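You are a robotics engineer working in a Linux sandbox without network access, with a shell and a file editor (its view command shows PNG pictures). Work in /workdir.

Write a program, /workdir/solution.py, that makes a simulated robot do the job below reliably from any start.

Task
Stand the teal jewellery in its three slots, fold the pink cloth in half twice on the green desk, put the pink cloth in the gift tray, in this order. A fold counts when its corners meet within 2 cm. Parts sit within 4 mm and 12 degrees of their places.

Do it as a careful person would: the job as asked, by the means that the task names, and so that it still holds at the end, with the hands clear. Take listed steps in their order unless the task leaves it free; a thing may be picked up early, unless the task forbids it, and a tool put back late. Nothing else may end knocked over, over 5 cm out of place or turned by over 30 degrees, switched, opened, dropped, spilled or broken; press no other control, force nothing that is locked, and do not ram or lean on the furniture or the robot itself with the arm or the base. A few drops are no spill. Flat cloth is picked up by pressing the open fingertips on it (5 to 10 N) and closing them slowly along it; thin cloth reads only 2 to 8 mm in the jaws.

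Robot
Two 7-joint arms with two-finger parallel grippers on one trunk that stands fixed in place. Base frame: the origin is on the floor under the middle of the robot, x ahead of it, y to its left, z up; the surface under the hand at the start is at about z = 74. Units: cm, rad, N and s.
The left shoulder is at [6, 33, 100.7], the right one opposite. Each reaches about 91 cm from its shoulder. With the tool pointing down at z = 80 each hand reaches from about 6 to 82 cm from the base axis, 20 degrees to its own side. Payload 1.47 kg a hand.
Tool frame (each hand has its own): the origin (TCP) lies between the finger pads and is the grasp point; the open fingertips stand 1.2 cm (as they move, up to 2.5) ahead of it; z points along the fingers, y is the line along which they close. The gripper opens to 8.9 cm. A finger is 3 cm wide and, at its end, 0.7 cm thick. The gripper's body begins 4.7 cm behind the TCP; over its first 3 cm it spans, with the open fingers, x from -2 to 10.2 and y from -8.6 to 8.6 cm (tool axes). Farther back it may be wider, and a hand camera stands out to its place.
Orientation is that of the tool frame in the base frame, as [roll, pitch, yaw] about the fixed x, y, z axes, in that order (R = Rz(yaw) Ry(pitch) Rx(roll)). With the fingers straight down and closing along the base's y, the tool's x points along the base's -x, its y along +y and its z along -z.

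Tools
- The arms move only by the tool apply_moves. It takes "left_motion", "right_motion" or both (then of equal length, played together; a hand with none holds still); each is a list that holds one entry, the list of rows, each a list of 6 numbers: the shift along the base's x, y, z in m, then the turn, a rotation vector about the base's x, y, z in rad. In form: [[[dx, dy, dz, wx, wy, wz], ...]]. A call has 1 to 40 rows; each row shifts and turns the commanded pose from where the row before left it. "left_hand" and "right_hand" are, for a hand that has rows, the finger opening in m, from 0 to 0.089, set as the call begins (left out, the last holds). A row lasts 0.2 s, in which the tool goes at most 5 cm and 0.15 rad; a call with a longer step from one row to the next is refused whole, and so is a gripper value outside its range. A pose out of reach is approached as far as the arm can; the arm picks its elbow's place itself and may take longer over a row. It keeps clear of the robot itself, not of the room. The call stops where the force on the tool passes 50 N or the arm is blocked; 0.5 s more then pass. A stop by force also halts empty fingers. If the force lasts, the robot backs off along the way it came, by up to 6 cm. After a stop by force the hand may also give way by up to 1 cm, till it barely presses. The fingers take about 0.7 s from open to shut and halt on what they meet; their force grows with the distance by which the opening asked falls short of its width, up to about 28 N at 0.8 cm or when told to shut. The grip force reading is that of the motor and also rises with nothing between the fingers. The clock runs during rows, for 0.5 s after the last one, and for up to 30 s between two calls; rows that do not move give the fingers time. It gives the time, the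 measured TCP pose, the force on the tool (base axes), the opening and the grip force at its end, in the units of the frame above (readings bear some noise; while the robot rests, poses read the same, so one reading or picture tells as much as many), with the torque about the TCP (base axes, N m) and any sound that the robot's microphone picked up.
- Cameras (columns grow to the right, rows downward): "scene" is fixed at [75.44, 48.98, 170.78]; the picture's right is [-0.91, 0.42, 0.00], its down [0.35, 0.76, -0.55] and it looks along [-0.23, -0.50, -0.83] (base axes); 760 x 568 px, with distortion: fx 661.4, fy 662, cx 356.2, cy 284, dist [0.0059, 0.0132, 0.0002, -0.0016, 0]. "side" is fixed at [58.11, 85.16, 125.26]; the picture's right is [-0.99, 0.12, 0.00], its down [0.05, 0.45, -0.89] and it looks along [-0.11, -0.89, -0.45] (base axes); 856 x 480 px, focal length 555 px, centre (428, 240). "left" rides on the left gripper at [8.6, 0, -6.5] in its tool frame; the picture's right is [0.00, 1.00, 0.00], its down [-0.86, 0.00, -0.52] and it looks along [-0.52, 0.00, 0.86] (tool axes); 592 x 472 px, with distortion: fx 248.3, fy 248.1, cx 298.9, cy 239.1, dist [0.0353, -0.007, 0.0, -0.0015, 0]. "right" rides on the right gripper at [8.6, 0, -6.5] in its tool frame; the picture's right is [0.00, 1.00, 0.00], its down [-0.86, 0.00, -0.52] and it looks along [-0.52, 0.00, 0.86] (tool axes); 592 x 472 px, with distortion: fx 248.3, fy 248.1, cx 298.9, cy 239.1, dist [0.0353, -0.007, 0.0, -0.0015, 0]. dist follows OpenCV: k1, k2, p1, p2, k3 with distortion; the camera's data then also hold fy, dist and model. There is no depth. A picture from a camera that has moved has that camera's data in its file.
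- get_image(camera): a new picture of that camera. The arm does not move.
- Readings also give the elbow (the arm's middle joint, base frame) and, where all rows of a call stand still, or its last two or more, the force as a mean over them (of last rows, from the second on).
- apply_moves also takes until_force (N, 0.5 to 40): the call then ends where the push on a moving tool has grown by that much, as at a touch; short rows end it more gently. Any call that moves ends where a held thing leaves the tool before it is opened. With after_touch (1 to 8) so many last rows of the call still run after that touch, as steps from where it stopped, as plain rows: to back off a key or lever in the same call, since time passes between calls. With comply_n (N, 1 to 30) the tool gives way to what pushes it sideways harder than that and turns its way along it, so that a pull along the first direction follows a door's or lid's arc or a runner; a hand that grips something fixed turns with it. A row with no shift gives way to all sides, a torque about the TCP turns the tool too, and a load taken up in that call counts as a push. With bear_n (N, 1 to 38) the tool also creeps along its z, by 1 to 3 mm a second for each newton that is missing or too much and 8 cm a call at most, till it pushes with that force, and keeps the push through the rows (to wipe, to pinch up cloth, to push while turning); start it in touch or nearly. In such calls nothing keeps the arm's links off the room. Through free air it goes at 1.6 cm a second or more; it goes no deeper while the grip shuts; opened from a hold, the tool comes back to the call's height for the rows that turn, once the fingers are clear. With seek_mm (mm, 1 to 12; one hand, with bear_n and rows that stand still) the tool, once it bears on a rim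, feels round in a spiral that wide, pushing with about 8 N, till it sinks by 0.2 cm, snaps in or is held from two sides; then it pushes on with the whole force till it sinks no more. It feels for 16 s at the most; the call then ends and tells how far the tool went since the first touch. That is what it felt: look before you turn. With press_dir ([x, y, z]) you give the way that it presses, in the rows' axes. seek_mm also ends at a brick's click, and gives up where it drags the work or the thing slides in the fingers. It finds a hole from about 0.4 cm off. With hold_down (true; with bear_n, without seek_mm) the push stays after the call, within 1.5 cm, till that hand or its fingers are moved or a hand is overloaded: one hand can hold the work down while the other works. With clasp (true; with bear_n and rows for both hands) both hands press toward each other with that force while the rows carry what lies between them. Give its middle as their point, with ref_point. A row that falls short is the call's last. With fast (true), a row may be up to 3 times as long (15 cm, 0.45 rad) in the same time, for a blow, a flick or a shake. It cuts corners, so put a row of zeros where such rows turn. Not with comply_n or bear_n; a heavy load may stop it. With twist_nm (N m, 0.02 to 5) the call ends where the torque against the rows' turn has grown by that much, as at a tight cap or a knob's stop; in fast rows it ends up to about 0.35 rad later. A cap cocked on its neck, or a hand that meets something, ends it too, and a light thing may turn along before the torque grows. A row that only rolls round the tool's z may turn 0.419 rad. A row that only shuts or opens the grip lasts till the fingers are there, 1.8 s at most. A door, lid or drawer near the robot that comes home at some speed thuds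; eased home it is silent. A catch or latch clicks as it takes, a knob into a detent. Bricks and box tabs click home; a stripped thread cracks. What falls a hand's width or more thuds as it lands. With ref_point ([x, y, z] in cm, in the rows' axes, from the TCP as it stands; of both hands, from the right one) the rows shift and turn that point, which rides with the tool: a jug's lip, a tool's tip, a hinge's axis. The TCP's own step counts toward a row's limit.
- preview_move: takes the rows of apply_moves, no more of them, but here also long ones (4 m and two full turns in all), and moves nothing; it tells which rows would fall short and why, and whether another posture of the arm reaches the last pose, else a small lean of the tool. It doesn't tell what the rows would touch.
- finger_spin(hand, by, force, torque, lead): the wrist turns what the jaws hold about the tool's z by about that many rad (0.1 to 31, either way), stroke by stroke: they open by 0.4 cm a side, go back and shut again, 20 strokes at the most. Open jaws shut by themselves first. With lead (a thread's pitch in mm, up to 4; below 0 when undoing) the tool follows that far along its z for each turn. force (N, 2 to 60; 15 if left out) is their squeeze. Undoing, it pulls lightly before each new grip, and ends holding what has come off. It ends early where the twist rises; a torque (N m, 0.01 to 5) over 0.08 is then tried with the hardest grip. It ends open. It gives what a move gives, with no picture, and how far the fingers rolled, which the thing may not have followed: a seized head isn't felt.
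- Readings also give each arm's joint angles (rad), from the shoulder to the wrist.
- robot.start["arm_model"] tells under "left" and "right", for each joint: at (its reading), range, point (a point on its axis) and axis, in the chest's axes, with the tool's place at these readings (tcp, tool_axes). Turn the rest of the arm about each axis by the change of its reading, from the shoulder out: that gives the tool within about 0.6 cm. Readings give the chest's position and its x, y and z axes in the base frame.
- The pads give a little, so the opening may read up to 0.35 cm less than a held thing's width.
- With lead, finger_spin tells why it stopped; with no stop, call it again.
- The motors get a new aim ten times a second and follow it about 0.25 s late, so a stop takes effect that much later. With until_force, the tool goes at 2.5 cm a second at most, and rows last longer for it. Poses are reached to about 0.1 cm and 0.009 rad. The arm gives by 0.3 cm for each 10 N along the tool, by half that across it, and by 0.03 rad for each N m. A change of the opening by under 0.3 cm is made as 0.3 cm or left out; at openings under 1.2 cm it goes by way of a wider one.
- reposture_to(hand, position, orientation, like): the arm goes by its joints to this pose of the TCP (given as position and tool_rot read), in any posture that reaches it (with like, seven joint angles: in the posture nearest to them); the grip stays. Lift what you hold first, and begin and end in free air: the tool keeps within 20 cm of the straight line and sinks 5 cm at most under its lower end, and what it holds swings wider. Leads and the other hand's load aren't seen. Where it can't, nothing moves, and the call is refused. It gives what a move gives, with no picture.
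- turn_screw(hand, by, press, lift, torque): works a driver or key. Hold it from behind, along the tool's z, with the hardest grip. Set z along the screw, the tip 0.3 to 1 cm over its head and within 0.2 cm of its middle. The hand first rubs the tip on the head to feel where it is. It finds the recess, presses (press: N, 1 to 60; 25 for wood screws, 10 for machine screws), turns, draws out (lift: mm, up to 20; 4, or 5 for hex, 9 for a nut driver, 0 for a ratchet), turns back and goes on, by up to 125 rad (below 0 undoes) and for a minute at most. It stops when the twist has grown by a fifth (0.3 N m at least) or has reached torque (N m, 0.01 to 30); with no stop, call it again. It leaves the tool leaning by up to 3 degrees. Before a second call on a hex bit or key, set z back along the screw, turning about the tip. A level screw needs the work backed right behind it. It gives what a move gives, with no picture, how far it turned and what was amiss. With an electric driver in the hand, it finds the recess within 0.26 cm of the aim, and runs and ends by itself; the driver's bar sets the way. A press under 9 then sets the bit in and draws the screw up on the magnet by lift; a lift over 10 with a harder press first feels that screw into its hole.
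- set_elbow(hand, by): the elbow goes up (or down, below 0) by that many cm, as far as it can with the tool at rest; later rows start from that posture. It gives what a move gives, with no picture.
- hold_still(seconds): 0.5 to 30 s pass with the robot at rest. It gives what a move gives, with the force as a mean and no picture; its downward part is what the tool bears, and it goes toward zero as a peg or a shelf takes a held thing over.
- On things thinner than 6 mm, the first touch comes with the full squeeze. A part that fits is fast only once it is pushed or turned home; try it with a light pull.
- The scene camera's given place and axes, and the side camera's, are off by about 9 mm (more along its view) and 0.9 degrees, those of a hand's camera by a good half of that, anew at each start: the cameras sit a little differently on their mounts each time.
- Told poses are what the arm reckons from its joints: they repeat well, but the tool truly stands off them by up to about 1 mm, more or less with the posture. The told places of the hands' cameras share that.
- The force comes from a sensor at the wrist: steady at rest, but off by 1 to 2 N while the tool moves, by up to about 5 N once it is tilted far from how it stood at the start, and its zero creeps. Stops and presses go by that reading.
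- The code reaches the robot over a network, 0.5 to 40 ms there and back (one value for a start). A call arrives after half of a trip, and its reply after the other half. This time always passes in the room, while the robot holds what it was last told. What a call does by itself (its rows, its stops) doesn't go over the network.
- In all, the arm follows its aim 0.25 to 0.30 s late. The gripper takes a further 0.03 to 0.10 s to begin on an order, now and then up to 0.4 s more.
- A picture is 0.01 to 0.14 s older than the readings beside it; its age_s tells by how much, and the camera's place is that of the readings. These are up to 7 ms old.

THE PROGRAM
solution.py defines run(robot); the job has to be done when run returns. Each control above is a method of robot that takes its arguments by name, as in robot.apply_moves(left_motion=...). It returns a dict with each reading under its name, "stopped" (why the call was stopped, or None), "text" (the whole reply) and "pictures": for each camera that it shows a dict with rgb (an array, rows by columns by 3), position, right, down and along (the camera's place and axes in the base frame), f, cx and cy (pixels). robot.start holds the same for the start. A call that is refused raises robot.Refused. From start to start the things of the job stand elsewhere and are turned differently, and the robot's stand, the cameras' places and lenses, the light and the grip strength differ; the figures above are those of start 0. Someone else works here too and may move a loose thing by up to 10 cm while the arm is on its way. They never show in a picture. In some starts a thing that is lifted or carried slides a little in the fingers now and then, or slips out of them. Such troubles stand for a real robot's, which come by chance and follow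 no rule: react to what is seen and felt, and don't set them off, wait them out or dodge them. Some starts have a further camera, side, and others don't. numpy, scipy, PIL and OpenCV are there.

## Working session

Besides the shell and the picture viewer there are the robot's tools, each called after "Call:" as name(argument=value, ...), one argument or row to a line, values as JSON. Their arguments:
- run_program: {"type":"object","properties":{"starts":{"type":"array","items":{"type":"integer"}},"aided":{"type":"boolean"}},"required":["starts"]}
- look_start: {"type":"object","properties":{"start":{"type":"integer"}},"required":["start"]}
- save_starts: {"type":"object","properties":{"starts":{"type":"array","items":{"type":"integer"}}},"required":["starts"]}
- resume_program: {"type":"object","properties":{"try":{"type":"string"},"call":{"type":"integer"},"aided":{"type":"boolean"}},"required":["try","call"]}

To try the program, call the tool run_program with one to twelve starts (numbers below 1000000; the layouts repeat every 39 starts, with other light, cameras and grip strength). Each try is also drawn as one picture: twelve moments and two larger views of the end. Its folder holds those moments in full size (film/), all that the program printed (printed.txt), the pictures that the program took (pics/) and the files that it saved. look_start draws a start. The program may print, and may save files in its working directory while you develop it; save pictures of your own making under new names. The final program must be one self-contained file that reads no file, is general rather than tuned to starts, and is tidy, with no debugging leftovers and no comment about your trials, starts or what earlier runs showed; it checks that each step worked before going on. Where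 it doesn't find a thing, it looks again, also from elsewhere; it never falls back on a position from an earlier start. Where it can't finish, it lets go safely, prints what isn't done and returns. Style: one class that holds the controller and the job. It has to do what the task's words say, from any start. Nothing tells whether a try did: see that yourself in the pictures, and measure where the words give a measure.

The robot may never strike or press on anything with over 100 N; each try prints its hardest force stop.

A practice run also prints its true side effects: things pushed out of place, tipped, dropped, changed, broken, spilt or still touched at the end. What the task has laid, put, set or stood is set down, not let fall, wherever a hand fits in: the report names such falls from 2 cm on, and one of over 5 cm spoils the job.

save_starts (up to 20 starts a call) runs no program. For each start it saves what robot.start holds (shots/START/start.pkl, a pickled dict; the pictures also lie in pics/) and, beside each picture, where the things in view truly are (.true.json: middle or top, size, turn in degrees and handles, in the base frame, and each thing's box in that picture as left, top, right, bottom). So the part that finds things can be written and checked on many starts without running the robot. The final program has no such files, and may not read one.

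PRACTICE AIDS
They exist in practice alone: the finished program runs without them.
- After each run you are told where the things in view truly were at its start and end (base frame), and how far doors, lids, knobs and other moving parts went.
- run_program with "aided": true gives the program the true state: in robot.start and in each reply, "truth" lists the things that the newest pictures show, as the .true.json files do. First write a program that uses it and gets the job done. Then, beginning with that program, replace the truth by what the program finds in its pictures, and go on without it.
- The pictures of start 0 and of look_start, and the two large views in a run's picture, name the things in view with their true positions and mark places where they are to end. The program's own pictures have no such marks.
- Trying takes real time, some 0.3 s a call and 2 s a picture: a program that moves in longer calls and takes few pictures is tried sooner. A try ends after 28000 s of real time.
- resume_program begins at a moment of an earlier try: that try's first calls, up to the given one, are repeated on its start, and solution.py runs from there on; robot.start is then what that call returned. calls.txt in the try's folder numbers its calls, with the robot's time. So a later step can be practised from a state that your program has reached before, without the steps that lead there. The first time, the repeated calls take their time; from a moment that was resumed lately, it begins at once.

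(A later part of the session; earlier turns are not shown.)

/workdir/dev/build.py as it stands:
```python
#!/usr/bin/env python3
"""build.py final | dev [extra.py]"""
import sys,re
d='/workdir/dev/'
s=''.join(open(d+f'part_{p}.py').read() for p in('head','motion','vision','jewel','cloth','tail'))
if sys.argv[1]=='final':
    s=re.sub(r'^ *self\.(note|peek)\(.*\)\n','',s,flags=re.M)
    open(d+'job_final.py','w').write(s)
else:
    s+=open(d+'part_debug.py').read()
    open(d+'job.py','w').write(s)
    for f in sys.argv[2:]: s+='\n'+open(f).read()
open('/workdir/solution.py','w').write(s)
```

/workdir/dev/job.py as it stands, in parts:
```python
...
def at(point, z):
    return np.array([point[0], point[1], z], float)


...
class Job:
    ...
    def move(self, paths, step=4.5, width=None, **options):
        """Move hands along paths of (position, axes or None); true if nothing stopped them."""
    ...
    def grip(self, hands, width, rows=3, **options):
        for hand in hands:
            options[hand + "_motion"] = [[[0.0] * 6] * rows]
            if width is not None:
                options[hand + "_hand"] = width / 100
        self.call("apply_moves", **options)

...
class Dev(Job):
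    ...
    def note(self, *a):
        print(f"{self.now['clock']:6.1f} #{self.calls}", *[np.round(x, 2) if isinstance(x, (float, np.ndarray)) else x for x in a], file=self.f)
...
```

```bash
cd /workdir; cat dev/part_debug.py; cat dev/x32.py; cat dev/x31.py; cat dev/x29.py
```

```text
import pickle, time, traceback
np.set_printoptions(precision=2, suppress=True, linewidth=200)
class Dev(Job):
    def __init__(self, robot):
        super().__init__(robot); self.n = 0; self.T = {}; self.calls = 0; self.t0 = time.time()
        self.f = open('log.txt', 'w', buffering=1); self.see(robot.start)
    def see(self, o):
        if o.get('truth'): self.T.update({t['name']: t for t in o['truth']})
    def note(self, *a):
        print(f"{self.now['clock']:6.1f} #{self.calls}", *[np.round(x, 2) if isinstance(x, (float, np.ndarray)) else x for x in a], file=self.f)
    def call(self, control, **k):
        o = super().call(control, **k); self.see(o); self.calls += 1
        hs = [h for h in SIDE if h + '_motion' in k or k.get('hand') == h]
        for h in hs:
            print(f"   {self.now['clock']:6.1f} #{self.calls} {control[:5]} {h[0]} n{len(k.get(h + '_motion', [[]])[0])}", self.position(h), 'F', self.force(h), 'w', self.opening(h), self.now[h + '_gripper_force'],
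                  'q', np.array(self.now[h + '_joint angles']), (o.get('stopped') or '')[:70], *[l[:110] for l in o['text'].split('\n') if 'reach' in l or 'sound' in l or 'heard' in l or 'short' in l], file=self.f)
        return o
    def view(self, hand, shot):
        v = super().view(hand, shot); self.n += 1; v['n'] = self.n
        cv2.imwrite(f'p{self.n:03d}_{hand}.jpg', shot['rgb'][..., ::-1], [cv2.IMWRITE_JPEG_QUALITY, 92])
        state = {k: x for k, x in self.now.items() if k.startswith(('left_', 'right_', 'clock'))}
        pickle.dump(dict(shot, hand=hand, state=state, truth=dict(self.T), mount=dict(self.mount), pose=dict(self.pose), origin=dict(self.origin), calls=self.calls), open(f'p{self.n:03d}_{hand}.pkl', 'wb'))
        c = self.T.get('pink cloth')
        for nm in PIECES:
            t = self.T.get('teal resin ' + nm)
            if t and hand == 'right' and np.linalg.norm(np.array(t['centre']) - self.position(hand)) < 7: self.note('true offset', nm, (np.array(t['centre']) - self.position(hand)) @ self.axes(hand), t['tilt'])
        self.note('pic', self.n, hand, *([c['own_corners'], c['lies_open']] if c and self.cloth_log else []))
        return v
    V = dict(w1=7, n1=2.3, s1=-0.5, t1=0.43, b1=4, path1=((26, 15.3), (17, 11.8), (12, 8.3), (4, 2), (0, 1.2)),
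             w2=7, n2=2.3, s2=-0.1, t2=0.35, up=0.85, path2=((-6, 15.5), (-4, 8), (3, 6), (11, 2.8), (17.5, 1.6)), b3=0, si=0.17, sp=2.5, sd=1.2, sides=((3, 2), (0, 1), (2, 1), (3, 0)), bias=0.55, yaw=0.2, tamp=0,
             path3=((-22, 0, 22.4, 0, 30), (-18, 1, 15.4, 10, 25), (-13, 3, 9.4, 10, 10), (-8, 4.3, 6.4, 10, 0), (-3, 4.6, 4.4, 10, 0), (4.8, 4.6, 3.2, 10, 0)))
    cloth_log = False; k = 0; peeks = False
    def peek(self):
        self.note('peek', self.corners().round(1).tolist(), *[np.r_[self.fingertips(h), self.force(h)] for h in self.holding()])
        if not self.peeks: return
        cam = self.peeks if isinstance(self.peeks, str) else 'side' if 'side' in self.robot.start['pictures'] else 'scene'
        self.k += 1; cv2.imwrite(f'c{self.k:02d}_{cam}.jpg', self.call('get_image', camera=cam)['pictures'][cam]['rgb'][..., ::-1])
    @staticmethod
    def area(outline): return cv2.contourArea(np.float32(outline[:, :2]))
    def corners(self): return np.array(self.T['pink cloth']['own_corners']) if 'pink cloth' in self.T else np.zeros((0, 3))
    top = None; story = []
    def px(self, p): return int((self.top_c[1] + 25 - p[1]) * 8), int((self.top_c[0] + 25 - p[0]) * 8)
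    def save_top(self): cv2.imwrite(self.top_f, self.top[..., ::-1])
    def cloth_outline(self, views, *a, **k):
        o = super().cloth_outline(views, *a, **k)
        c = self.top_c = np.array([self.pose['desk'][0], self.bench()[1] if o is None else o[:, 1].mean()])
        im = self.top = np.ascontiguousarray(self.from_above(views[0], c - 25, c + 25, 0.125, 74.2, 'rgb')[1][::-1, ::-1].clip(0, 255).astype(np.uint8))
        if o is not None:
            for p in o[::4]: cv2.circle(im, self.px(p), 0, (255, 255, 255), -1)
            for t in self.tips(o): cv2.circle(im, self.px(t['point']), 3, (255, 255, 0), 1)
            cv2.putText(im, f"{self.area(o) / CLOTH ** 2:.2f}", (330, 22), 0, 0.7, (255, 255, 255), 2)
        for i, q in enumerate(self.corners()): cv2.circle(im, self.px(q), 2, (0, 0, 255), -1); cv2.putText(im, str(i), self.px(q), 0, 0.6, (0, 0, 255), 2)
        self.k += 1; self.top_f = f'c{self.k:02d}_top.jpg'; self.save_top()
        pickle.dump(dict(outline=o, corners=self.corners(), pose=dict(self.pose), pics=[v['n'] for v in views], calls=self.calls), open(self.top_f[:-3] + 'pkl', 'wb'))
        self.note('TOP', self.k, None if o is None else self.area(o) / CLOTH ** 2, self.corners().round(1).tolist(), self.gaps() if len(self.corners()) else '')
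        self.story.append(None if o is None else round(self.area(o) / CLOTH ** 2, 2))
        return o
    def pinch(self, poses, opening, *a, **k):
        if self.top is not None:
            for h, (p, R) in poses.items():
                for sd in (-1, 1): cv2.line(self.top, *[self.px(p + R @ [x, sd * opening / 2, TIP]) for x in (-1.5, 1.5)], (0, 255, 0) if h == 'left' else (0, 255, 255), 2)
            self.save_top()
        r = super().pinch(poses, opening, *a, **k); self.note('PINCH', r, *[self.opening(h) for h in poses]); return r
    def restore(self, run):
        import glob
        P = pickle.load(open(sorted(glob.glob(f'/workdir/runs/{run}/p[0-9]*.pkl'))[-1], 'rb'))
        self.mount, self.pose, self.origin = P['mount'], P['pose'], P['origin']
    def variant(self):
        import json
        V = json.load(open('/workdir/dev/variants.json')); json.dump(V[1:], open('/workdir/dev/variants.json', 'w')); return V[0]
    def gaps(self):
        C = self.corners()[:, :2]; return [round(float(np.linalg.norm(C[i] - C[k])), 1) for i, k in ((0, 1), (1, 2), (2, 3), (3, 0), (0, 2), (1, 3))]
    def quick_start(self):
        HOLDS['rest'] = (6.0, [((4, 0, 74.4), 0), ((7, 0, 74.4), np.pi)])
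        self.survey(); self.go_home('left'); self.park_rest(); self.note('bench', self.bench())
    def calibrate(self, views):
        super().calibrate(views); self.note('mount', self.mount, self.pose)
def run(robot):
    job = Dev(robot)
    try: MAIN(job)
    except Exception: traceback.print_exc(file=job.f); print(traceback.format_exc()[-400:])
    job.note('real', time.time() - job.t0)
def MAIN(job): job.run()
class Enough(Exception): pass
VARS = dict(A=dict(w=7, n=2.3, up=0.85), B=dict(w=7.2, n=2.4, bear=1), C=dict(w=7.2, n=2.4, up=0.35), D=dict(w=6.2, n=0, push=5))
def frame(j):
    C = j.corners(); o = np.argsort(C[:, 0]); o = np.r_[sorted(o[:2], key=lambda k: k in j.upper), sorted(o[2:], key=lambda k: k in j.upper)]
    C = C[o]; a = unit(heading(C[2:].mean(0) - C[:2].mean(0))); return C, a, np.cross(UP, a)
def trial(j, name):
    v = VARS[name]; o = j.look_at_cloth(); Q = j.quadrangle(o); C0, a, l = frame(j); L = (C0[2:] - C0[:2]) @ a
    if L.min() < 27.7 or abs(j.measure(o, 1)[0]).max() > 2.2: return
    poses = j.plan_across(Q, [(2, 1, -0.37), (v.get('inset', 2.4), -1, 0)]) or j.plan_across(Q, [(2, 1, 0), (2.4, -1, -0.37)])
    if not poses: raise Enough
    out = j.outward({h: p for h, (p, _) in poses.items()})
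    j.travel({h: (p + 9 * UP + 4 * out[h], R) for h, (p, R) in poses.items()}, width=v['w']); j.hover(poses, 5, 1.2)
    pressing = j.press(poses, v.get('push', 8)); mid = j.fingertips('right'); j.grip(poses, v['n'], rows=1, **pressing); C1 = frame(j)[0]
    if v['n']:
        if 'up' in v: j.move({h: [(j.position(h) + v['up'] * UP, None)] for h in poses})
        else: j.grip(poses, None, **dict(pressing, bear_n=v['bear']))
        j.grip(poses, 0, rows=1)
    C2 = frame(j)[0]; F = [j.force(h)[2] for h in SIDE]; here = {h: j.position(h) for h in SIDE}
    j.move({h: [(at(here[h], p[2] + 8), None)] for h, (p, _) in poses.items()}, step=1.5)
    C3 = frame(j)[0]; d = np.abs((C3 - j.fingertips('right')) @ a); y = (C3 - C0) @ l; s = np.array([1, 1, -1, -1]); r = lambda x: np.round(x, 1)
    j.note('TRIAL', name, 'score %.1f %.1f' % (np.ptp(d), np.ptp(y)), 'e', r((C0[:2] + C0[2:]) @ a / 2 - mid @ a), 'L', r(L), 'in', r((mid - (C0[:2] + C0[2:]) / 2) @ l), 'dx1', r(s * ((C1 - C0) @ a)), 'dx2', r(s * ((C2 - C1) @ a)),
           'd', r(d), 'w', np.array([j.opening(h) for h in SIDE]), 'F', r(F))
    j.story.append(f'{name}{np.ptp(d):.1f}')
    j.move({h: [(at(here[h], p[2] + 2), None)] for h, (p, _) in poses.items()}, step=2); j.grip(poses, 4, rows=1)
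    j.move({h: [(j.position(h) + 8 * UP + 5 * out[h], None)] for h in poses}, step=3)
def restore(j):
    C, a, l = frame(j); near, far = C[:2][np.argmax(C[:2] @ a)], C[2:][np.argmin(C[2:] @ a)]; hem = (C @ l).mean()
    ends = {h: at(p + (hem + 7 - p @ l) * l + k * 1.6 * a, DESK_Z) for h, p, k in (('left', far, -1), ('right', near, 1))}
    poses = {h: j.plan_pinch(h, ends[h], heading(a * SIDE[h]), 0, [0, 10, -10]) for h in SIDE}
    if None in poses.values(): j.note('no restore'); raise Enough
    j.travel({h: (p + 9 * UP, R) for h, (p, R) in poses.items()}, width=8); j.hover(poses, 1.2)
    pressing = j.press(poses, 3); pull = (29.2 - (far - near) @ a) / 2 + 0.4
    j.move({h: [(j.position(h) + SIDE[h] * pull * a, None)] for h in SIDE}, step=0.8, **pressing)
    j.move({h: [(j.position(h) + 6 * UP, None), (j.position(h) + [0, 9 * SIDE[h], 12], None)] for h in SIDE}, step=3)
def trials(j, until, names):
    k = j.chance.integers(len(names)); bad = 0
    while j.now['clock'] < until and bad < 3:
        n = len(j.story); trial(j, names[k % len(names)])
        if isinstance(j.story[-1], str): k += 1; bad = 0; del j.story[-2]
        else: bad += 1
        restore(j)
def MAIN(j):
    try:
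        if j.now['clock'] > 1:
            v = j.variant(); j.restore(v['run']); j.upper = v['upper']; VARS.update(v.get('vars', {})); trials(j, j.now['clock'] + v['time'], v['names'])
        else:
            j.quick_start()
            while j.now['clock'] < UNTIL - 120:
                look = j.look_at_cloth
                def limited():
                    if j.now['clock'] > UNTIL - 90: raise Enough
                    return look()
                j.look_at_cloth = limited; o = j.flatten(j.look_at_cloth()); j.look_at_cloth = look
                j.stretch(j.quadrangle(o)); o = j.look_at_cloth(); j.upper = np.argsort(j.corners()[:, 0])[2:]; j.note('R first_fold begin'); j.first_fold(j.quadrangle(o)); j.story.clear()
                trials(j, UNTIL, NAMES)
    except Enough: pass
    finally: print(*j.story)
UNTIL, NAMES = 500, 'ABCD'
class Enough(Exception): pass
LIMIT = 520
def rel(j):
    C = j.corners(); return f"{(C - C.mean(0))[:, :2].round(1).tolist()} z {np.round(C[:, 2] - 74, 1)} max {max(j.gaps())} top {j.T['pink cloth']['top_z'] - 74:.1f}"
def gap1(j):
    G = j.gaps(); return min(max(G[0], G[2]), max(G[1], G[3]))
def wrap_stage(j, name, st):
    f = getattr(j, name)
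    def g(*a, **k):
        st['folding'] = name not in ('packed', 'mend', 'spread')
        if name == 'first_fold': j.V = dict(j.V, **pick(j))
        j.note('R', name, 'begin', j.gaps()); r = f(*a, **k); j.note('R', name, 'end', r if isinstance(r, (bool, np.bool_)) else '', rel(j))
        G = j.gaps(); j.story.append({'first_fold': f'F1={gap1(j)}', 'tamp': f'T={gap1(j)}', 'second_fold': f'F2={max(G)}', 'pack': f'P={max(G)}', 'packed': '|', 'mend': 'm', 'spread': '', 'stretch': 's'}[name]); return r
    setattr(j, name, g)
def pick(j): return dict(tamp=j.chance.random() < 0.5)
def MAIN(j):
    look = j.look_at_cloth; st = dict(folding=False); neat = j.neat
    def limited():
        if j.now['clock'] > LIMIT + 110 * st['folding']: raise Enough
        return look()
    def lenient(o, folds):
        r = neat(o, folds)
        if folds and not r: j.story.append('x')
        return r if folds == 0 else gap1(j) < 3.2 and max(j.gaps()) > 25 if folds == 1 else True
    j.look_at_cloth = limited; j.neat = lenient
    for n in ('first_fold', 'second_fold', 'pack', 'packed', 'mend', 'spread', 'stretch', 'tamp'): wrap_stage(j, n, st)
    try:
        j.quick_start()
        while j.now['clock'] < LIMIT - 130: j.done = dict.fromkeys(j.done, False); j.fold_and_pack()
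    except Enough: pass
    finally: print(' '.join(str(x) for x in j.story if x != '').replace(' 0.', ' .'))
class Enough(Exception): pass
def rel(j):
    C = j.corners(); return f"{(C - C.mean(0))[:, :2].round(1).tolist()} z {np.round(C[:, 2] - 74, 1)} max {max(j.gaps())} top {j.T['pink cloth']['top_z'] - 74:.1f}"
def gap1(j):
    G = j.gaps(); return min(max(G[0], G[2]), max(G[1], G[3]))
def offs(j):
    C = j.corners(); o = np.argsort(C[:, 0]); prs = [sorted(p, key=lambda k: k in j.upper) for p in (o[:2], o[2:])]
    return f"{[(C[a] - C[b])[:2].round(1).tolist() for a, b in prs]} top {j.T['pink cloth']['top_z'] - 74:.1f}"
def wrap_stage(j, name):
    f = getattr(j, name)
    def g(*a, **k):
        if name == 'first_fold': j.upper = np.argsort(j.corners()[:, 0])[2:]
        r = f(*a, **k); print(name, f'#{j.calls}', r if isinstance(r, (bool, np.bool_)) else '', offs(j) if name in ('first_fold', 'tamp') else j.gaps() if name == 'stretch' else rel(j))
        if name == 'packed': raise Enough
        return r
    setattr(j, name, g)
def MAIN(j):
    v = j.variant(); j.restore(v['run']); j.V = dict(j.V, **v); j.peeks = v.get('cam', False)
    neat = j.neat
    def lenient(o, folds):
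        r = neat(o, folds); print(' neat', folds, r, *[np.round(x, 1) for x in j.measure(o, folds)]); return True
    j.neat = lenient
    for n in ('stretch', 'first_fold', 'tamp', 'second_fold', 'pack', 'packed'): wrap_stage(j, n)
    try: j.fold_and_pack()
    except Enough: pass
```

```bash
cd /workdir; cat dev/part_head.py | sed -n 1,177p; cat dev/part_motion.py; cat dev/part_tail.py
```

```text
"""Stand the jewellery in its slots, fold the cloth twice and lay it in the gift tray.

Lengths are in cm and angles in rad, in the base frame unless said otherwise.
The pose of a thing on the desk is (x, y, yaw).
"""
from itertools import permutations, product

import cv2
import numpy as np
from scipy.ndimage import gaussian_filter1d, minimum_filter1d
from scipy.optimize import least_squares
from scipy.spatial.transform import Rotation

UP = np.array([0.0, 0.0, 1.0])
PATIENCE = 5400  # seconds after which the cloth is given up

# The robot.
SIDE = {"left": 1, "right": -1}
SHOULDER = {"left": np.array([6, 33, 100.7]), "right": np.array([6, -33, 100.7])}
HOME = {"left": np.array([34, 40, 104.0]), "right": np.array([34, -38, 104.0])}
OPEN = 8.9
WRIST = 24.7  # from the wrist to the TCP
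TIP = 2.5  # from the TCP to the tips of nearly shut fingers
FINGER = 1.5  # half of a finger's width
HAND_HULL = np.array(
    [(11.3, y, z) for y in (-2, 2) for z in (-10.3, -6.3)]
    + [(-5.5, y, z) for y in (-3, 3) for z in (-13, -8)]
    + [(5.3 * np.cos(a), 5.3 * np.sin(a), z) for a in np.arange(8) * np.pi / 4 for z in (-10, -14, -18, -22)]
)
KNUCKLES = np.array([(x, y, z) for x in (-2, 2) for y in (-1, 1) for z in (-3.5, -7.7)])
MOUNT_SPREAD = np.array([0.35, 0.35, 0.7, 0.006, 0.006, 0.006])

# The things, each in its own frame but with heights above the floor.
DESK_Z, REST_Z, INSERT_Z, RIM_Z = 74.0, 76.0, 76.42, 76.8
DESK_HALF, REST_HALF, TRAY_HALF = (25.0, 44.7), (10.5, 3.0), (10.3, 14.0)
SLOT_Y = 9.95
COMPARTMENT = (0, -3.7, 74.4)  # the middle of the tray's free floor
CLOTH = 29.2  # the side of the square cloth
FOLDED = CLOTH / np.array([(1, 1), (2, 1), (2, 2)])  # its width and depth after so many folds
PIECES = {
    "pendant": dict(radius=2.0, width=0.7, stand=(7.4, 0, 76.7), slot=7.38, slot_half=(1.98, 0.41)),
    "ring": dict(radius=1.3, width=1.0, stand=(2.1, 0, 76.5), slot=2.08, slot_half=(1.29, 0.56)),
    "bangle": dict(radius=3.8, width=2.0, stand=(-5.3, 0, 78.2), slot=-5.52, slot_half=(3.35, 1.06)),
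}

# Where the fingertips can take hold of a thing: its thickness there, then points with the tool's facing.
HOLDS = {
    "rest": (6.0, [((x, 0, 74.4), flip) for x in (0, 3, -3, 5.5, -5.5) for flip in (0, np.pi)]),
    "tray": (0.4, [((x, y, 75.0), facing + flip) for flip in (0, np.pi)
                   for x, y, facing in ((10.1, -4, np.pi / 2), (-10.1, -4, np.pi / 2), (0, -13.8, 0))]),
}

# Outlines: centre, half size, height of a side seen from without and from within, colour step inward.
REDDER, BLUER, DARKER = np.array([1, -1, 0]), np.array([0, -1, 1]), -np.ones(3) / 3
OUTLINES = {
    "desk": [((0, 0), DESK_HALF, None, DESK_Z, -REDDER)],
    "rest": [((0, 0), REST_HALF, DESK_Z + 0.1, REST_Z, REDDER)],
    "tray": [((0, 0), TRAY_HALF, DESK_Z + 0.15, RIM_Z, BLUER)]
    + [((p["slot"], SLOT_Y), p["slot_half"], INSERT_Z, INSERT_Z, DARKER) for p in PIECES.values()],
}

# Looks from above: the height of the plane, then patches of centre, half size and colour.
GREEN = (150, 155, 136)
LOOKS = {
    "rest": (75.5, [((0, 0), (12.5, 5), GREEN), ((0, 0), REST_HALF, (185, 148, 100))]),
    "tray": (INSERT_Z, [((0, 0), (12, 15.7), GREEN), ((0, 0), TRAY_HALF, (78, 85, 105)),
                        ((0, SLOT_Y), (9.9, 3.7), (205, 192, 170))]
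             + [((p["slot"], SLOT_Y), p["slot_half"], (120, 110, 98)) for p in PIECES.values()]),
}


def unit(angle):
    return np.array([np.cos(angle), np.sin(angle), 0.0])


def heading(vector):
    return np.arctan2(vector[1], vector[0])


def wrap(angle):
    return (angle + np.pi) % (2 * np.pi) - np.pi


def turn(rotvec):
    return Rotation.from_rotvec(rotvec).as_matrix()


def at(point, z):
    return np.array([point[0], point[1], z], float)


def place(pose, points):
    """From a thing's frame to the base frame."""
    return np.asarray(points, float) @ turn(UP * pose[2]).T + at(pose, 0)


def unplace(pose, points):
    """From the base frame to a thing's frame."""
    return (np.asarray(points, float) - at(pose, 0)) @ turn(UP * pose[2])


def nearest_facing(axis, facing):
    """The facing next to the given one at which the fingers close along the axis."""
    return facing + wrap(2 * (heading(axis) + np.pi / 2 - facing)) / 2


def gap_to_box(pose, half, points):
    """Level distance from points to the rectangle of that pose and half size."""
    return np.linalg.norm(np.maximum(np.abs(unplace(pose, points)[..., :2]) - half, 0), axis=-1)


def tool(facing, tilt=0.0, toward=None):
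    """Tool axes with the camera on the side `facing` and the fingers swung by `tilt` in the direction `toward`."""
    swing = np.cross(unit(facing if toward is None else toward), UP) * tilt
    return turn(swing) @ turn(UP * facing) @ np.diag([1.0, -1, -1])


def tip_at(opening):
    """From the TCP to the fingertips, which swing back as they open."""
    return np.sqrt(5.5 ** 2 - (opening / 2 - 0.85) ** 2) - 3


def hull(opening):
    """The outermost points of a hand, in the tool frame."""
    return np.r_[HAND_HULL, KNUCKLES * [1, 6.5 + opening / 4, 1]]


def tips_on(point, axes):
    """The tool pose that has the lowest edge of the shut fingertips at a point."""
    return point - axes @ [np.clip(-7.5 * axes[2, 0], -FINGER, FINGER), 0, TIP], axes


def swing_and_facing(axes):
    swing = np.cross(-UP, axes[:, 2])
    size = np.linalg.norm(swing) + 1e-12
    swing *= np.arctan2(size, -axes[2, 2]) / size
    return swing, heading(turn(-swing) @ axes[:, 0])


def bearing(hand, point):
    return heading(point[:2] - SHOULDER[hand][:2])


def spare_stretch(hand, position, axes):
    """How much farther the arm could stretch."""
    to_shoulder = SHOULDER[hand] - (position - WRIST * axes[..., 2])
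    across = np.linalg.norm(np.cross(to_shoulder, axes[..., 2]), axis=-1)
    return 64.8 - np.hypot(across - 7.6, (to_shoulder * axes[..., 2]).sum(-1))


def spare_reach(hand, position, axes):
    """How much farther the arm could stretch or draw in."""
    return min(spare_stretch(hand, position, axes), np.linalg.norm(position - WRIST * axes[:, 2] - SHOULDER[hand]) - 26)


def shades(rgb):
    """Redness, blueness and brightness, of which the first two hardly change with the light."""
    red, green, blue = np.moveaxis(np.log(np.asarray(rgb, np.float32) + 5), -1, 0)
    return np.stack([red - green, blue - green, green / 4], -1)


def grow(mask, pixels):
    disc = cv2.getStructuringElement(cv2.MORPH_ELLIPSE, (2 * abs(pixels) + 1,) * 2)
    return (cv2.dilate if pixels > 0 else cv2.erode)(mask.astype(np.uint8), disc) > 0


class Job:
    def __init__(self, robot):
        self.robot = robot
        self.now = dict(robot.start)
        self.mount = {hand: np.zeros(6) for hand in SIDE}
        self.pose = {}
        self.origin = {}
        self.seated = []
        self.chance = np.random.default_rng()
        self.done = dict.fromkeys(["fold the cloth twice", "put the cloth in the tray"], False)

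    # ---------------------------------------------------------------- motion

    def call(self, control, **arguments):
        reply = getattr(self.robot, control)(**arguments)
        self.now.update(reply)
        return reply

    def position(self, hand):
        return np.array(self.now[hand + "_position"], float)

    def axes(self, hand):
        return Rotation.from_euler("xyz", self.now[hand + "_tool_rot"]).as_matrix()

    def opening(self, hand):
        return self.now[hand + "_gripper_width"]

    def force(self, hand):
        return np.array(self.now[hand + "_ft_force"], float)

    def spare_room(self, position, axes, opening):
        """How far the hand stays from the wall behind the desk and from the sill that stands out of it."""
        if "desk" not in self.pose:
            return np.full(np.shape(position)[:-1], np.inf)
        points = position[..., None, :] + hull(opening) @ np.swapaxes(axes, -1, -2)
        wall = self.pose["desk"][0] + DESK_HALF[0] - np.interp(points[..., 2], [89, 93], [0.3, 6.2])
        return (wall - points[..., 0]).min(-1)

    def spare(self, hand, position, axes, opening=OPEN, rise=0.0):
        """The least that the arm's reach and the room leave over, at a pose and on the way up from it."""
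        if abs(wrap(swing_and_facing(axes)[1] - bearing(hand, position))) > 2.6:
            return -np.inf
        return min(min(spare_reach(hand, p, axes), self.spare_room(p, axes, opening))
                   for p in (position, position + rise * UP))

    def waypoints(self, hand, path):
        """A path as rows of position, swing and facing, turning so that the wrist stays within its range."""
        position, (swing, facing) = self.position(hand), swing_and_facing(self.axes(hand))
        wound = bearing(hand, position) + SIDE[hand] * self.now[hand + "_joint angles"][6]
        keys = [np.r_[position, swing, wound + wrap(facing - wound)]]
        for position, axes in path:
            if axes is None:
                keys.append(np.r_[position, keys[-1][3:]])
            else:
                swing, facing = swing_and_facing(axes)
                straight = bearing(hand, position)
                keys.append(np.r_[position, swing, straight + wrap(facing - straight)])
        return np.array(keys)

    def rows(self, paths, step, width):
        """Rows of equal number for the hands, bent where they would come too near the wall or the end of reach."""
        keys = {hand: self.waypoints(hand, path) for hand, path in paths.items()}
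        rows = {hand: [] for hand in paths}
        for leg in range(len(next(iter(paths.values())))):
            count = max(max(np.linalg.norm(k[leg + 1, :3] - k[leg, :3]) / step,
                            np.linalg.norm(k[leg + 1, 3:] - k[leg, 3:]) / 0.13) for k in keys.values())
            count = max(int(np.ceil(count)), 1)
            while True:
                steps = {}
                for hand, k in keys.items():
                    line = np.linspace(k[leg], k[leg + 1], count + 1)
                    turns = Rotation.from_rotvec(line[:, 3:6]) * Rotation.from_rotvec(line[:, 6:] * UP)
                    first = 1 if leg == 0 else 0
                    points, axes = line[first:, :3], turns.as_matrix()[first:] * [1, -1, -1]
                    points[:, 0] += np.minimum(self.spare_room(points, axes, max(self.opening(hand), width)) - 0.7, 0)
                    outward = (points - SHOULDER[hand]) * [1, 1, 0]
                    outward /= np.linalg.norm(outward, axis=1, keepdims=True)
                    points += 1.1 * np.minimum(spare_stretch(hand, points, axes), 0)[:, None] * outward
                    steps[hand] = np.c_[np.diff(line[:, :3], axis=0) / 100, (turns[1:] * turns[:-1].inv()).as_rotvec()]
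                if all(np.linalg.norm(s.reshape(-1, 2, 3), axis=2).max(0) @ [0, 1] < 0.148
                       and np.linalg.norm(s[:, :3], axis=1).max() < 0.049 for s in steps.values()) or count > 200:
                    break
                count += 1
            for hand in rows:
                rows[hand] += steps[hand].tolist()
        return rows

    def move(self, paths, step=4.5, width=None, **options):
        """Move hands along paths of (position, axes or None); true if nothing stopped them."""
        rows = self.rows(paths, step, width or 0)
        for first in range(0, len(next(iter(rows.values()))), 40):
            arguments = dict(options)
            for hand in rows:
                arguments[hand + "_motion"] = [rows[hand][first:first + 40]]
                if width is not None:
                    arguments[hand + "_hand"] = width / 100
            if self.call("apply_moves", **arguments)["stopped"]:
                return False
        return True

    def go(self, hand, *path, **options):
        return self.move({hand: path}, **options)

    def shift(self, hand, by, **options):
        return self.go(hand, (self.position(hand) + by, None), **options)

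    def grip(self, hands, width, rows=3, **options):
        for hand in hands:
            options[hand + "_motion"] = [[[0.0] * 6] * rows]
            if width is not None:
                options[hand + "_hand"] = width / 100
        self.call("apply_moves", **options)

    def arrived(self, hand, position, within=0.5):
        return np.linalg.norm(self.position(hand) - position) < within

    def travel(self, goals, height=None, **options):
        """Bring hands to (position, axes) by way of a safe height, or of the higher end."""
        paths = {}
        for hand, (position, axes) in goals.items():
            here = self.position(hand)
            floor = max(here[2], position[2]) if height is None else height
            paths[hand] = [(at(here, max(here[2], min(floor, 90))), None),
                           (at(position, max(position[2], min(floor, 90))), axes), (position, axes)]
        self.move(paths, **options)
        return all(self.arrived(hand, goal[0]) for hand, goal in goals.items())

    def unwind(self, hand, position, axes):
        """Go by the joints to a pose in free air, in the posture with the elbow up and no twist in the arm."""
        straight, side = bearing(hand, position), SIDE[hand]
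        like = [-side * straight, 0, 0, 2, 0, 1, side * wrap(swing_and_facing(axes)[1] - straight)]
        try:
            self.call("reposture_to", hand=hand, position=position.tolist(), like=like,
                      orientation=Rotation.from_matrix(axes).as_euler("xyz").tolist())
        except self.robot.Refused:
            self.go(hand, (position, axes))

    def twisted(self, hand):
        joints = self.now[hand + "_joint angles"]
        return abs(joints[2]) > 0.8 or abs(joints[4]) > 1.5 or joints[5] < 0

    def go_home(self, *hands):
        if hands:
            self.travel({hand: (HOME[hand], tool(0)) for hand in hands})
        for hand in hands:
            if self.twisted(hand) or not self.arrived(hand, HOME[hand]):
                self.unwind(hand, HOME[hand], tool(0))

    def viewpoint(self, hand, target, facing, distance):
        """A pose whose fingers point at the target from that distance, as upright as reach and room allow."""
        toward = bearing(hand, target)
        options = [tool(facing, tilt, toward) for tilt in np.radians(np.arange(0, 51, 5))]
        axes = max(options, key=lambda a: min(self.spare(hand, target - distance * a[:, 2], a), 2.5))
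        return target - distance * axes[:, 2], axes

    # ------------------------------------------------------------------- job

    def let_go(self):
        """Lower whatever the hands still hold till it touches, and release it."""
        for hand in SIDE:
            if self.opening(hand) > 0.11 and self.now[hand + "_gripper_force"] > 6:
                self.go(hand, (at(self.position(hand), DESK_Z + TIP), None), step=0.5, until_force=3)
                self.grip([hand], min(self.opening(hand) + 2, OPEN))
                self.shift(hand, 9 * UP)

    def attempt(self, *steps):
        """Take steps in their order; where one can't be finished, let go and leave out the rest."""
        try:
            for step in steps:
                step()
            return True
        except (RuntimeError, self.robot.Refused) as trouble:
            print(f"Stopped: {trouble}.")
            self.let_go()
            return False

    def run(self):
        finished = self.attempt(self.survey, self.stand_jewellery, self.park_rest, self.fold_and_pack)
        self.attempt(self.put_back)
        if finished:
            self.attempt(self.stand_jewellery)
        self.go_home(*SIDE)
        undone = [f"stand the {name} in its slot" for name in PIECES if name not in self.seated]
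        undone += [step for step, done in self.done.items() if not done]
        undone += [f"put the {name} back" for name in self.origin]
        print(f"Not done: {'; '.join(undone)}." if undone else "The job is done.")


def run(robot):
    Job(robot).run()
```

```bash
cd /workdir; sed -n 205,266p dev/part_cloth.py; grep -h "TRIAL\|no restore" runs/110_*/log.txt | cut -c1-330; nproc
```

```text
                paths[hand].append(self.leaning(hand, point + turned @ offset, facing + way - ahead, swing=lean))
        return {hand: path[:9] for hand, path in paths.items()}, {hand: path[9:] for hand, path in paths.items()}

    # ------------------------------------------------------ spreading the cloth

    def plan_pair(self, spots):
        """Poses that pinch two spots, with the hands turned and leaning so that they clear each other, or None."""
        grips = [(0, 0), (30, 0), (-30, 0), (60, 0), (90, 0), (-60, 0), (-90, 0), (70, -20), (90, -20)]
        line = heading(spots["left"] - spots["right"])
        ahead = wrap(line - np.pi / 2)
        if abs(ahead) > (1.65 if np.linalg.norm(spots["left"] - spots["right"]) > 20.5 else 0.95):
            return None
        options = [[(rank, pose) for rank, (outward, lean) in enumerate(np.radians(grips))
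                    for pose in [self.plan_pinch(hand, spots[hand], ahead + SIDE[hand] * outward, lean, [0])] if pose]
                   for hand in SIDE]
        across = np.array([unit(line + aside) for aside in np.radians([-60, -30, 0, 30, 60])]).T
        for pair in sorted(product(*options), key=lambda pair: pair[0][0] + pair[1][0]):
            left, right = ((position + hull(4.4) @ axes.T) @ across for _, (position, axes) in pair)
            if (left.min(0) - right.max(0)).max() > (2 if abs(ahead) < 0.95 else 5):
                return {hand: pose for hand, (_, pose) in zip(SIDE, pair)}
        return None

    def pair_score(self, outline, left, right, held):
        """How likely two tips are the ends of one hem; the two that were held last are put behind others."""
        round_trip, between = 0.2 * len(outline), abs(left["along"] - right["along"])
        score = left["merit"] + right["merit"] - 0.4 * max(min(between, round_trip - between) - 30, 0)
        score += 0.8 * (np.cross(left["point"] - right["point"], outline.mean(0) - right["point"])[2] > 0)
        score -= 3 * (len(held) == 2 and all(min(np.linalg.norm(tip["point"] - p) for p in held) < 7
                                             for tip in (left, right)))
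        return score + self.chance.normal(0, 0.25)

    def choose_pair(self, outline, held, inset):
        """The tool poses within the two tips that are most likely the ends of one hem, or None."""
        for pair in sorted(permutations(self.tips(outline), 2), key=lambda pair: -self.pair_score(outline, *pair, held)):
            poses = self.plan_pair({hand: tip["point"] + inset * tip["inward"] for hand, tip in zip(SIDE, pair)})
            if poses:
                self.note("pair", 0, "x", *(tip["point"][:2] for tip in pair))
                return poses
        return None

    def choose_spot(self, outline):
        """The tool pose for the tip that juts out farthest, or else for any spot within the outline."""
        middle = outline.mean(0)
        tips = sorted(self.tips(outline), key=lambda tip: self.chance.normal(0, 0.3) - tip["merit"])
        spots = [tip["point"] + 3.4 * tip["inward"] for tip in tips]
        spots += [middle + way * (point - middle) for way in (0.3, 0.6, 0.8) for point in outline[::15]]
        for spot in spots:
            for hand in sorted(SIDE, key=lambda hand: np.linalg.norm(spot - SHOULDER[hand])):
                pose = self.plan_pinch(hand, spot, bearing(hand, spot))
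                if pose:
                    return {hand: pose}
        raise RuntimeError("the cloth is out of reach")

    def lay_out(self, grips, path, end):
        """Draw the hanging cloth along a path, then down to `end`, and smooth it out there."""
        ends = ({hand: self.plan_pinch(hand, end - [back, aside, 0] + narrow * offset, facing)
                 for hand, (offset, facing) in grips.items()}
                for narrow in (1, 0.8) for back in range(0, 15, 2) for aside in (0, 2, -2))
        poses = next((poses for poses in ends if None not in poses.values()), None)
        if poses is None:
            self.carry([self.bench() + [15, 0, 30], self.bench() + [15, 0, 2]], grips, step=2.5)
            return
 244.2 #11 TRIAL B score 0.3 0.8 e [-0.1 -0. ] L [29.  29.4] in [0.9 2.2] dx1 [2.4 2.6 2.4 2.5] dx2 [0.5 0.5 0.8 0.7] d [6.5 6.4 6.3 6.2] w [0.32 0.35] F [0.7 2.4]
2
```

```bash
cd /workdir; python3 - <<'E'
s=open('dev/x32.py').read()
s=s.replace("j.move({h: [(at(here[h], p[2] + 8), None)] for h, (p, _) in poses.items()}, step=1.5)","j.move({h: [(at(here[h], p[2] + 3.2), None)] for h, (p, _) in poses.items()}, step=1.2)")
s=s.replace("j.move({h: [(at(here[h], p[2] + 2), None)] for h, (p, _) in poses.items()}, step=2); j.grip(poses, 4, rows=1)","j.move({h: [(at(here[h], p[2] + 0.8), None)] for h, (p, _) in poses.items()}, step=2); j.grip(poses, 6, rows=1)")
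s=s.replace("    if None in poses.values(): j.note('no restore'); raise Enough","    if None in poses.values() or (far - near) @ a < 17: j.note('no restore', (far - near) @ a); raise Enough")
open('dev/x32.py','w').write(s)
E
echo '[{"run":"104_start327","upper":[1,2],"time":100,"names":"B"}]' > dev/variants.json; python3 dev/build.py dev dev/x32.py; ls runs | tail -3; ls runs/104_start327 | head -5
```

```text
109_start375
109_start386
110_start327
c01_top.jpg
c01_top.pkl
c02_scene.jpg
c03_scene.jpg
c04_scene.jpg
```

Call:
resume_program(
  try="104_start327",
  call=118,
  aided=true,
)

```text
start 327: the program ran to its end; ended at 361 s after 62 calls; force stops 0; side effects: none; picture: runs/111_start327/film.png
truly, at the start (base frame, cm): blue gift tray middle [57.6, -24.9, 75.4], turned -89.0 degrees; teal resin bangle middle [39.3, 26.8, 78.2], turned 103.0 degrees; teal resin ring middle [40.9, 19.6, 76.5], turned 103.0 degrees; teal resin pendant middle [42.1, 14.4, 76.7], turned 103.0 degrees; pink cloth middle [57.7, 21.4, 75.7], its own corners [[57.8, 10.5, 74.1], [52.5, 20.3, 74.1], [64.8, 32.0, 76.3], [60.4, 28.7, 74.7]], 21% lying open; green desk top [54.9, -6.2, 74.0], turned -90.0 degrees; gift tray top [53.9, -24.9, 74.4], turned -89.0 degrees; jewellery rest middle [40.5, 21.7, 75.0], turned -77.0 degrees
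truly, at the end (base frame, cm): blue gift tray middle [57.6, -24.9, 75.4], turned -89.0 degrees; teal resin bangle middle [36.3, -17.0, 78.2], turned 87.0 degrees; teal resin ring middle [35.9, -24.8, 76.5], turned 87.0 degrees; teal resin pendant middle [35.7, -30.0, 76.7], turned 87.0 degrees; pink cloth middle [46.2, 17.5, 74.2], its own corners [[30.9, 12.7, 74.1], [31.5, 10.3, 74.1], [61.0, 9.0, 74.1], [60.4, 10.9, 74.1]], 53% lying open; green desk top [54.9, -6.2, 74.0], turned -90.0 degrees; gift tray top [53.9, -24.9, 74.4], turned -89.0 degrees; jewellery rest middle [36.1, -22.8, 75.0], turned -93.0 degrees; door lever middle [82.2, 56.2, 102.1], turned to -0.0 degrees (shut 0.0, open 40.0)
truly, parts that move: door lever turns from 0 (shut) to 40 (open) degrees: -0 at the start, -0 to -0 on the way, -0 at the end
B0.3 B0.5 B2.4
```

```bash
cd /workdir; grep -h "TRIAL\|no restore\|TOP\|Error" runs/111_*/log.txt | cut -c1-300
```

```text
 224.8 #3 TOP 1 0.49 [[32.4, 11.5, 74.1], [32.2, 10.5, 74.1], [61.6, 9.8, 74.1], [61.4, 11.4, 74.1]] [1.0, 29.4, 1.6, 29.0, 29.2, 29.2]
 243.6 #11 TRIAL B score 0.3 0.2 e [-0.1 -0. ] L [29.  29.4] in [0.9 2.2] dx1 [2.3 2.5 2.4 2.5] dx2 [0.6 0.6 0.7 0.6] d [10.8 10.8 10.5 10.6] w [0.32 0.38] F [0.9 2.4]
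 271.1 #24 TOP 2 0.5 [[31.9, 11.9, 74.1], [32.0, 10.2, 74.1], [61.5, 9.6, 74.1], [61.3, 11.2, 74.1]] [1.7, 29.5, 1.6, 29.4, 29.7, 29.3]
 294.4 #32 TRIAL B score 0.5 0.3 e [-0.2 -0. ] L [29.4 29.5] in [0.7 2.4] dx1 [2.6 2.7 2.4 2.4] dx2 [0.5 0.5 0.9 1.2] d [11.  10.6 10.5 10.5] w [0.28 0.38] F [3.  2.4]
 322.1 #45 TOP 3 0.51 [[31.6, 12.0, 74.1], [31.7, 10.2, 74.1], [61.2, 9.3, 74.1], [61.1, 11.1, 74.1]] [1.8, 29.5, 1.8, 29.5, 29.7, 29.4]
 341.0 #53 TRIAL B score 2.4 0.4 e [-0.1  0. ] L [29.5 29.5] in [0.7 2.5] dx1 [2.7 2.7 2.3 2.4] dx2 [1.2 3.2 0.8 0.8] d [10.4  8.3 10.6 10.7] w [0.35 0.32] F [0.4 3.1]
```

```bash
cd /workdir; grep -h "^   " runs/111_*/log.txt | sed -n 4,22p | cut -c1-110; grep -h "^   " runs/111_*/log.txt | grep " r " | sed -n 46,54p | cut -c1-110; grep -c . runs/109_*/log.txt; grep -h "R first_fold begin" runs/109_*/log.txt | cut -c1-12 | tr '\n' ' '
```

```text
    229.5 #4 apply r n15 [46.88  8.3  85.59] F [ 0.2 -0.1  0.4] w 7.21 0.0 q [ 0.71  0.48  0.09  1.72 -0.04  0
    231.1 #5 apply l n5 [47.01 21.68 78.06] F [0.  0.1 0.5] w 7.21 0.1 q [-0.53  0.26  0.68  2.45  0.46  0.49 
    231.1 #5 apply r n5 [46.95 12.34 77.74] F [0.1 0.  0.5] w 7.21 0.1 q [ 0.77  0.7   0.08  1.6  -0.07  0.84 
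    232.5 #6 apply l n4 [46.99 21.58 76.42] F [-0.2  0.1  0.4] w 7.21 0.0 q [-0.51  0.31  0.66  2.45  0.44  0.
    232.5 #6 apply r n4 [46.92 12.24 76.04] F [ 0.  -0.4  1.2] w 7.24 0.5 q [ 0.78  0.73  0.07  1.61 -0.07  0.
    233.7 #7 apply l n3 [47.11 21.62 76.27] F [-0.8 -0.4  8.4] w 7.28 2.5 q [-0.5   0.32  0.65  2.45  0.43  0.
    233.7 #7 apply r n3 [46.97 12.32 76.  ] F [-0.7 -1.5  7.4] w 7.28 2.1 q [ 0.78  0.73  0.07  1.61 -0.07  0.
    235.7 #8 apply l n1 [47.37 21.71 76.98] F [1.5 0.6 9.6] w 2.24 1.4 q [-0.51  0.3   0.66  2.45  0.45  0.44 
    235.7 #8 apply r n1 [46.99 12.56 76.73] F [-0.3  1.3  8. ] w 2.31 0.2 q [ 0.78  0.72  0.07  1.61 -0.07  0.
    236.8 #9 apply l n3 [47.02 21.69 77.  ] F [ 0.6 -0.1  3.2] w 2.24 0.1 q [-0.51  0.29  0.66  2.45  0.45  0.
    236.8 #9 apply r n3 [46.93 12.27 76.73] F [0.3 0.6 2.6] w 2.31 0.0 q [ 0.78  0.72  0.07  1.61 -0.07  0.81 
    242.4 #10 apply l n1 [46.98 21.62 76.99] F [-0.4 -0.7  0.9] w 0.32 7.2 q [-0.51  0.29  0.66  2.45  0.45  0
    242.4 #10 apply r n1 [46.93 12.26 76.7 ] F [0.1 0.3 2.4] w 0.38 4.9 q [ 0.78  0.72  0.07  1.61 -0.07  0.81
    243.6 #11 apply l n3 [46.94 21.65 80.06] F [-0.1  0.3  0.4] w 0.32 6.8 q [-0.53  0.18  0.68  2.45  0.49  0
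    243.6 #11 apply r n3 [46.88 12.3  79.66] F [ 0.1 -0.2  0.4] w 0.38 5.0 q [ 0.78  0.67  0.07  1.61 -0.07  0
    244.6 #12 apply l n2 [46.99 21.65 77.63] F [-0.1 -0.5 -0.2] w 0.32 6.3 q [-0.51  0.27  0.66  2.45  0.46  0
    244.6 #12 apply r n2 [46.9  12.17 77.31] F [0.1 0.  0.5] w 0.38 3.5 q [ 0.78  0.71  0.07  1.61 -0.07  0.83
    245.8 #13 apply l n1 [46.98 21.66 77.63] F [-0.4  0.1  0.3] w 5.95 0.1 q [-0.51  0.27  0.66  2.45  0.46  0
    245.8 #13 apply r n1 [46.93 12.18 77.31] F [0.  0.  0.3] w 6.05 0.2 q [ 0.78  0.71  0.07  1.61 -0.07  0.83
    339.8 #52 apply r n1 [46.46 12.16 76.73] F [ 0.1 -0.1  3.1] w 0.32 27.9 q [ 0.65  0.72  0.23  1.63 -0.21  
    341.0 #53 apply r n3 [46.4  12.12 79.67] F [0.  0.  0.5] w 0.32 28.7 q [ 0.65  0.67  0.24  1.63 -0.19  0.8
    342.2 #54 apply r n2 [46.47 12.21 77.31] F [0.  0.3 1. ] w 0.32 27.9 q [ 0.66  0.71  0.22  1.62 -0.2   0.8
    343.6 #55 apply r n1 [46.42 12.19 77.28] F [ 0.  -0.3  0.6] w 6.05 0.0 q [ 0.66  0.71  0.22  1.63 -0.2   0
    345.0 #56 apply r n4 [46.29  7.17 85.25] F [ 0.3 -0.4  0.4] w 6.05 0.0 q [ 0.57  0.46  0.24  1.78 -0.13  0
    353.2 #57 apply r n38 [37.05 18.41 85.55] F [ 0.2 -0.3  0.5] w 8.05 0.0 q [ 0.27  0.85  1.05  1.57 -0.78  
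    354.6 #58 apply r n4 [36.71 18.22 77.7 ] F [-0.1  0.1  0.5] w 8.05 0.3 q [ 0.3   0.96  0.96  1.62 -0.89  1
    355.9 #59 apply r n4 [36.75 18.27 75.8 ] F [ 0.1 -0.1  0.7] w 8.05 0.5 q [ 0.32  0.99  0.94  1.62 -0.91  1
    357.1 #60 apply r n3 [36.75 18.32 75.74] F [ 0.  -0.6  3.1] w 8.08 0.8 q [ 0.32  0.99  0.94  1.62 -0.91  1
runs/109_start352/log.txt:517
runs/109_start354/log.txt:557
runs/109_start357/log.txt:565
runs/109_start360/log.txt:567
runs/109_start362/log.txt:451
runs/109_start364/log.txt:536
runs/109_start366/log.txt:555
runs/109_start369/log.txt:396
runs/109_start373/log.txt:542
runs/109_start374/log.txt:693
runs/109_start375/log.txt:435
runs/109_start386/log.txt:513
 237.8 #129   256.3 #135   305.6 #155   466.4 #236   314.4 #183   266.6 #140   285.6 #146   317.9 #161   183.9 #102   551.0 #287   315.7 #165   214.1 #115  
```

```bash
cd /workdir; grep -h "^   " runs/111_*/log.txt | grep -E "#(8|9|10|11|28|29|30|31|32|49|50|51|52|53) " | sed 's/ q \[.*\]//' | cut -c1-130; grep -n "" runs/111_start327/calls.txt | sed -n '126,129p' | cut -c1-400
```

```text
    235.7 #8 apply l n1 [47.37 21.71 76.98] F [1.5 0.6 9.6] w 2.24 1.4 
    235.7 #8 apply r n1 [46.99 12.56 76.73] F [-0.3  1.3  8. ] w 2.31 0.2 
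    236.8 #9 apply l n3 [47.02 21.69 77.  ] F [ 0.6 -0.1  3.2] w 2.24 0.1 
    236.8 #9 apply r n3 [46.93 12.27 76.73] F [0.3 0.6 2.6] w 2.31 0.0 
    242.4 #10 apply l n1 [46.98 21.62 76.99] F [-0.4 -0.7  0.9] w 0.32 7.2 
    242.4 #10 apply r n1 [46.93 12.26 76.7 ] F [0.1 0.3 2.4] w 0.38 4.9 
    243.6 #11 apply l n3 [46.94 21.65 80.06] F [-0.1  0.3  0.4] w 0.32 6.8 
    243.6 #11 apply r n3 [46.88 12.3  79.66] F [ 0.1 -0.2  0.4] w 0.38 5.0 
    280.8 #28 apply l n3 [46.81 21.79 76.29] F [-1.8  0.4  9.8] w 7.31 2.9 
    280.8 #28 apply r n3 [46.82 12.26 75.98] F [-0.7 -1.1  7.8] w 7.28 2.5 
    286.4 #29 apply l n1 [46.9  21.84 76.91] F [-0.9  1.2  7.3] w 2.45 1.0 
    286.4 #29 apply r n1 [46.85 12.47 76.73] F [0.3 0.5 7.9] w 2.24 0.6 
    287.6 #30 apply l n3 [46.72 21.79 77.  ] F [0.2 0.3 3.4] w 2.34 0.0 
    287.6 #30 apply r n3 [46.75 12.24 76.72] F [0.9 0.3 2.7] w 2.24 0.1 
    293.2 #31 apply l n1 [46.73 21.82 76.95] F [ 0.2 -0.6  3. ] w 0.28 28.0 
    293.2 #31 apply r n1 [46.69 12.19 76.72] F [0.1 1.3 2.4] w 0.38 3.9 
    294.4 #32 apply l n3 [46.69 21.77 79.99] F [-0.2 -0.4 -0.3] w 0.28 27.4 
    294.4 #32 apply r n3 [46.77 12.2  79.62] F [0.4 0.5 0.4] w 0.38 4.0 
    331.1 #49 apply l n3 [46.72 21.91 76.31] F [-2.3  0.2 10.1] w 7.31 2.3 
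    331.1 #49 apply r n3 [46.48 12.25 75.96] F [-0.2 -1.4  7.7] w 7.28 2.2 
    333.0 #50 apply l n1 [46.91 21.98 77.01] F [1.3 0.1 8.4] w 2.27 0.3 
    333.0 #50 apply r n1 [46.54 12.39 76.71] F [0.6 0.7 8.5] w 2.2 0.6 
    334.2 #51 apply l n3 [46.73 21.94 77.01] F [0.3 0.  3.1] w 2.27 0.6 
    334.2 #51 apply r n3 [46.43 12.14 76.74] F [0.3 0.4 2.9] w 2.2 0.3 
    339.8 #52 apply l n1 [46.64 21.94 77.06] F [ 0.  -0.3  0.4] w 0.35 6.2 
    339.8 #52 apply r n1 [46.46 12.16 76.73] F [ 0.1 -0.1  3.1] w 0.32 27.9 
    341.0 #53 apply l n3 [46.63 21.94 80.03] F [-0.1 -0.5  0.5] w 0.35 6.5 
    341.0 #53 apply r n3 [46.4  12.12 79.67] F [0.  0.  0.5] w 0.32 28.7 
126:126 235.7 s apply_moves
127:127 236.8 s apply_moves
128:128 242.4 s apply_moves
129:129 243.6 s apply_moves
```

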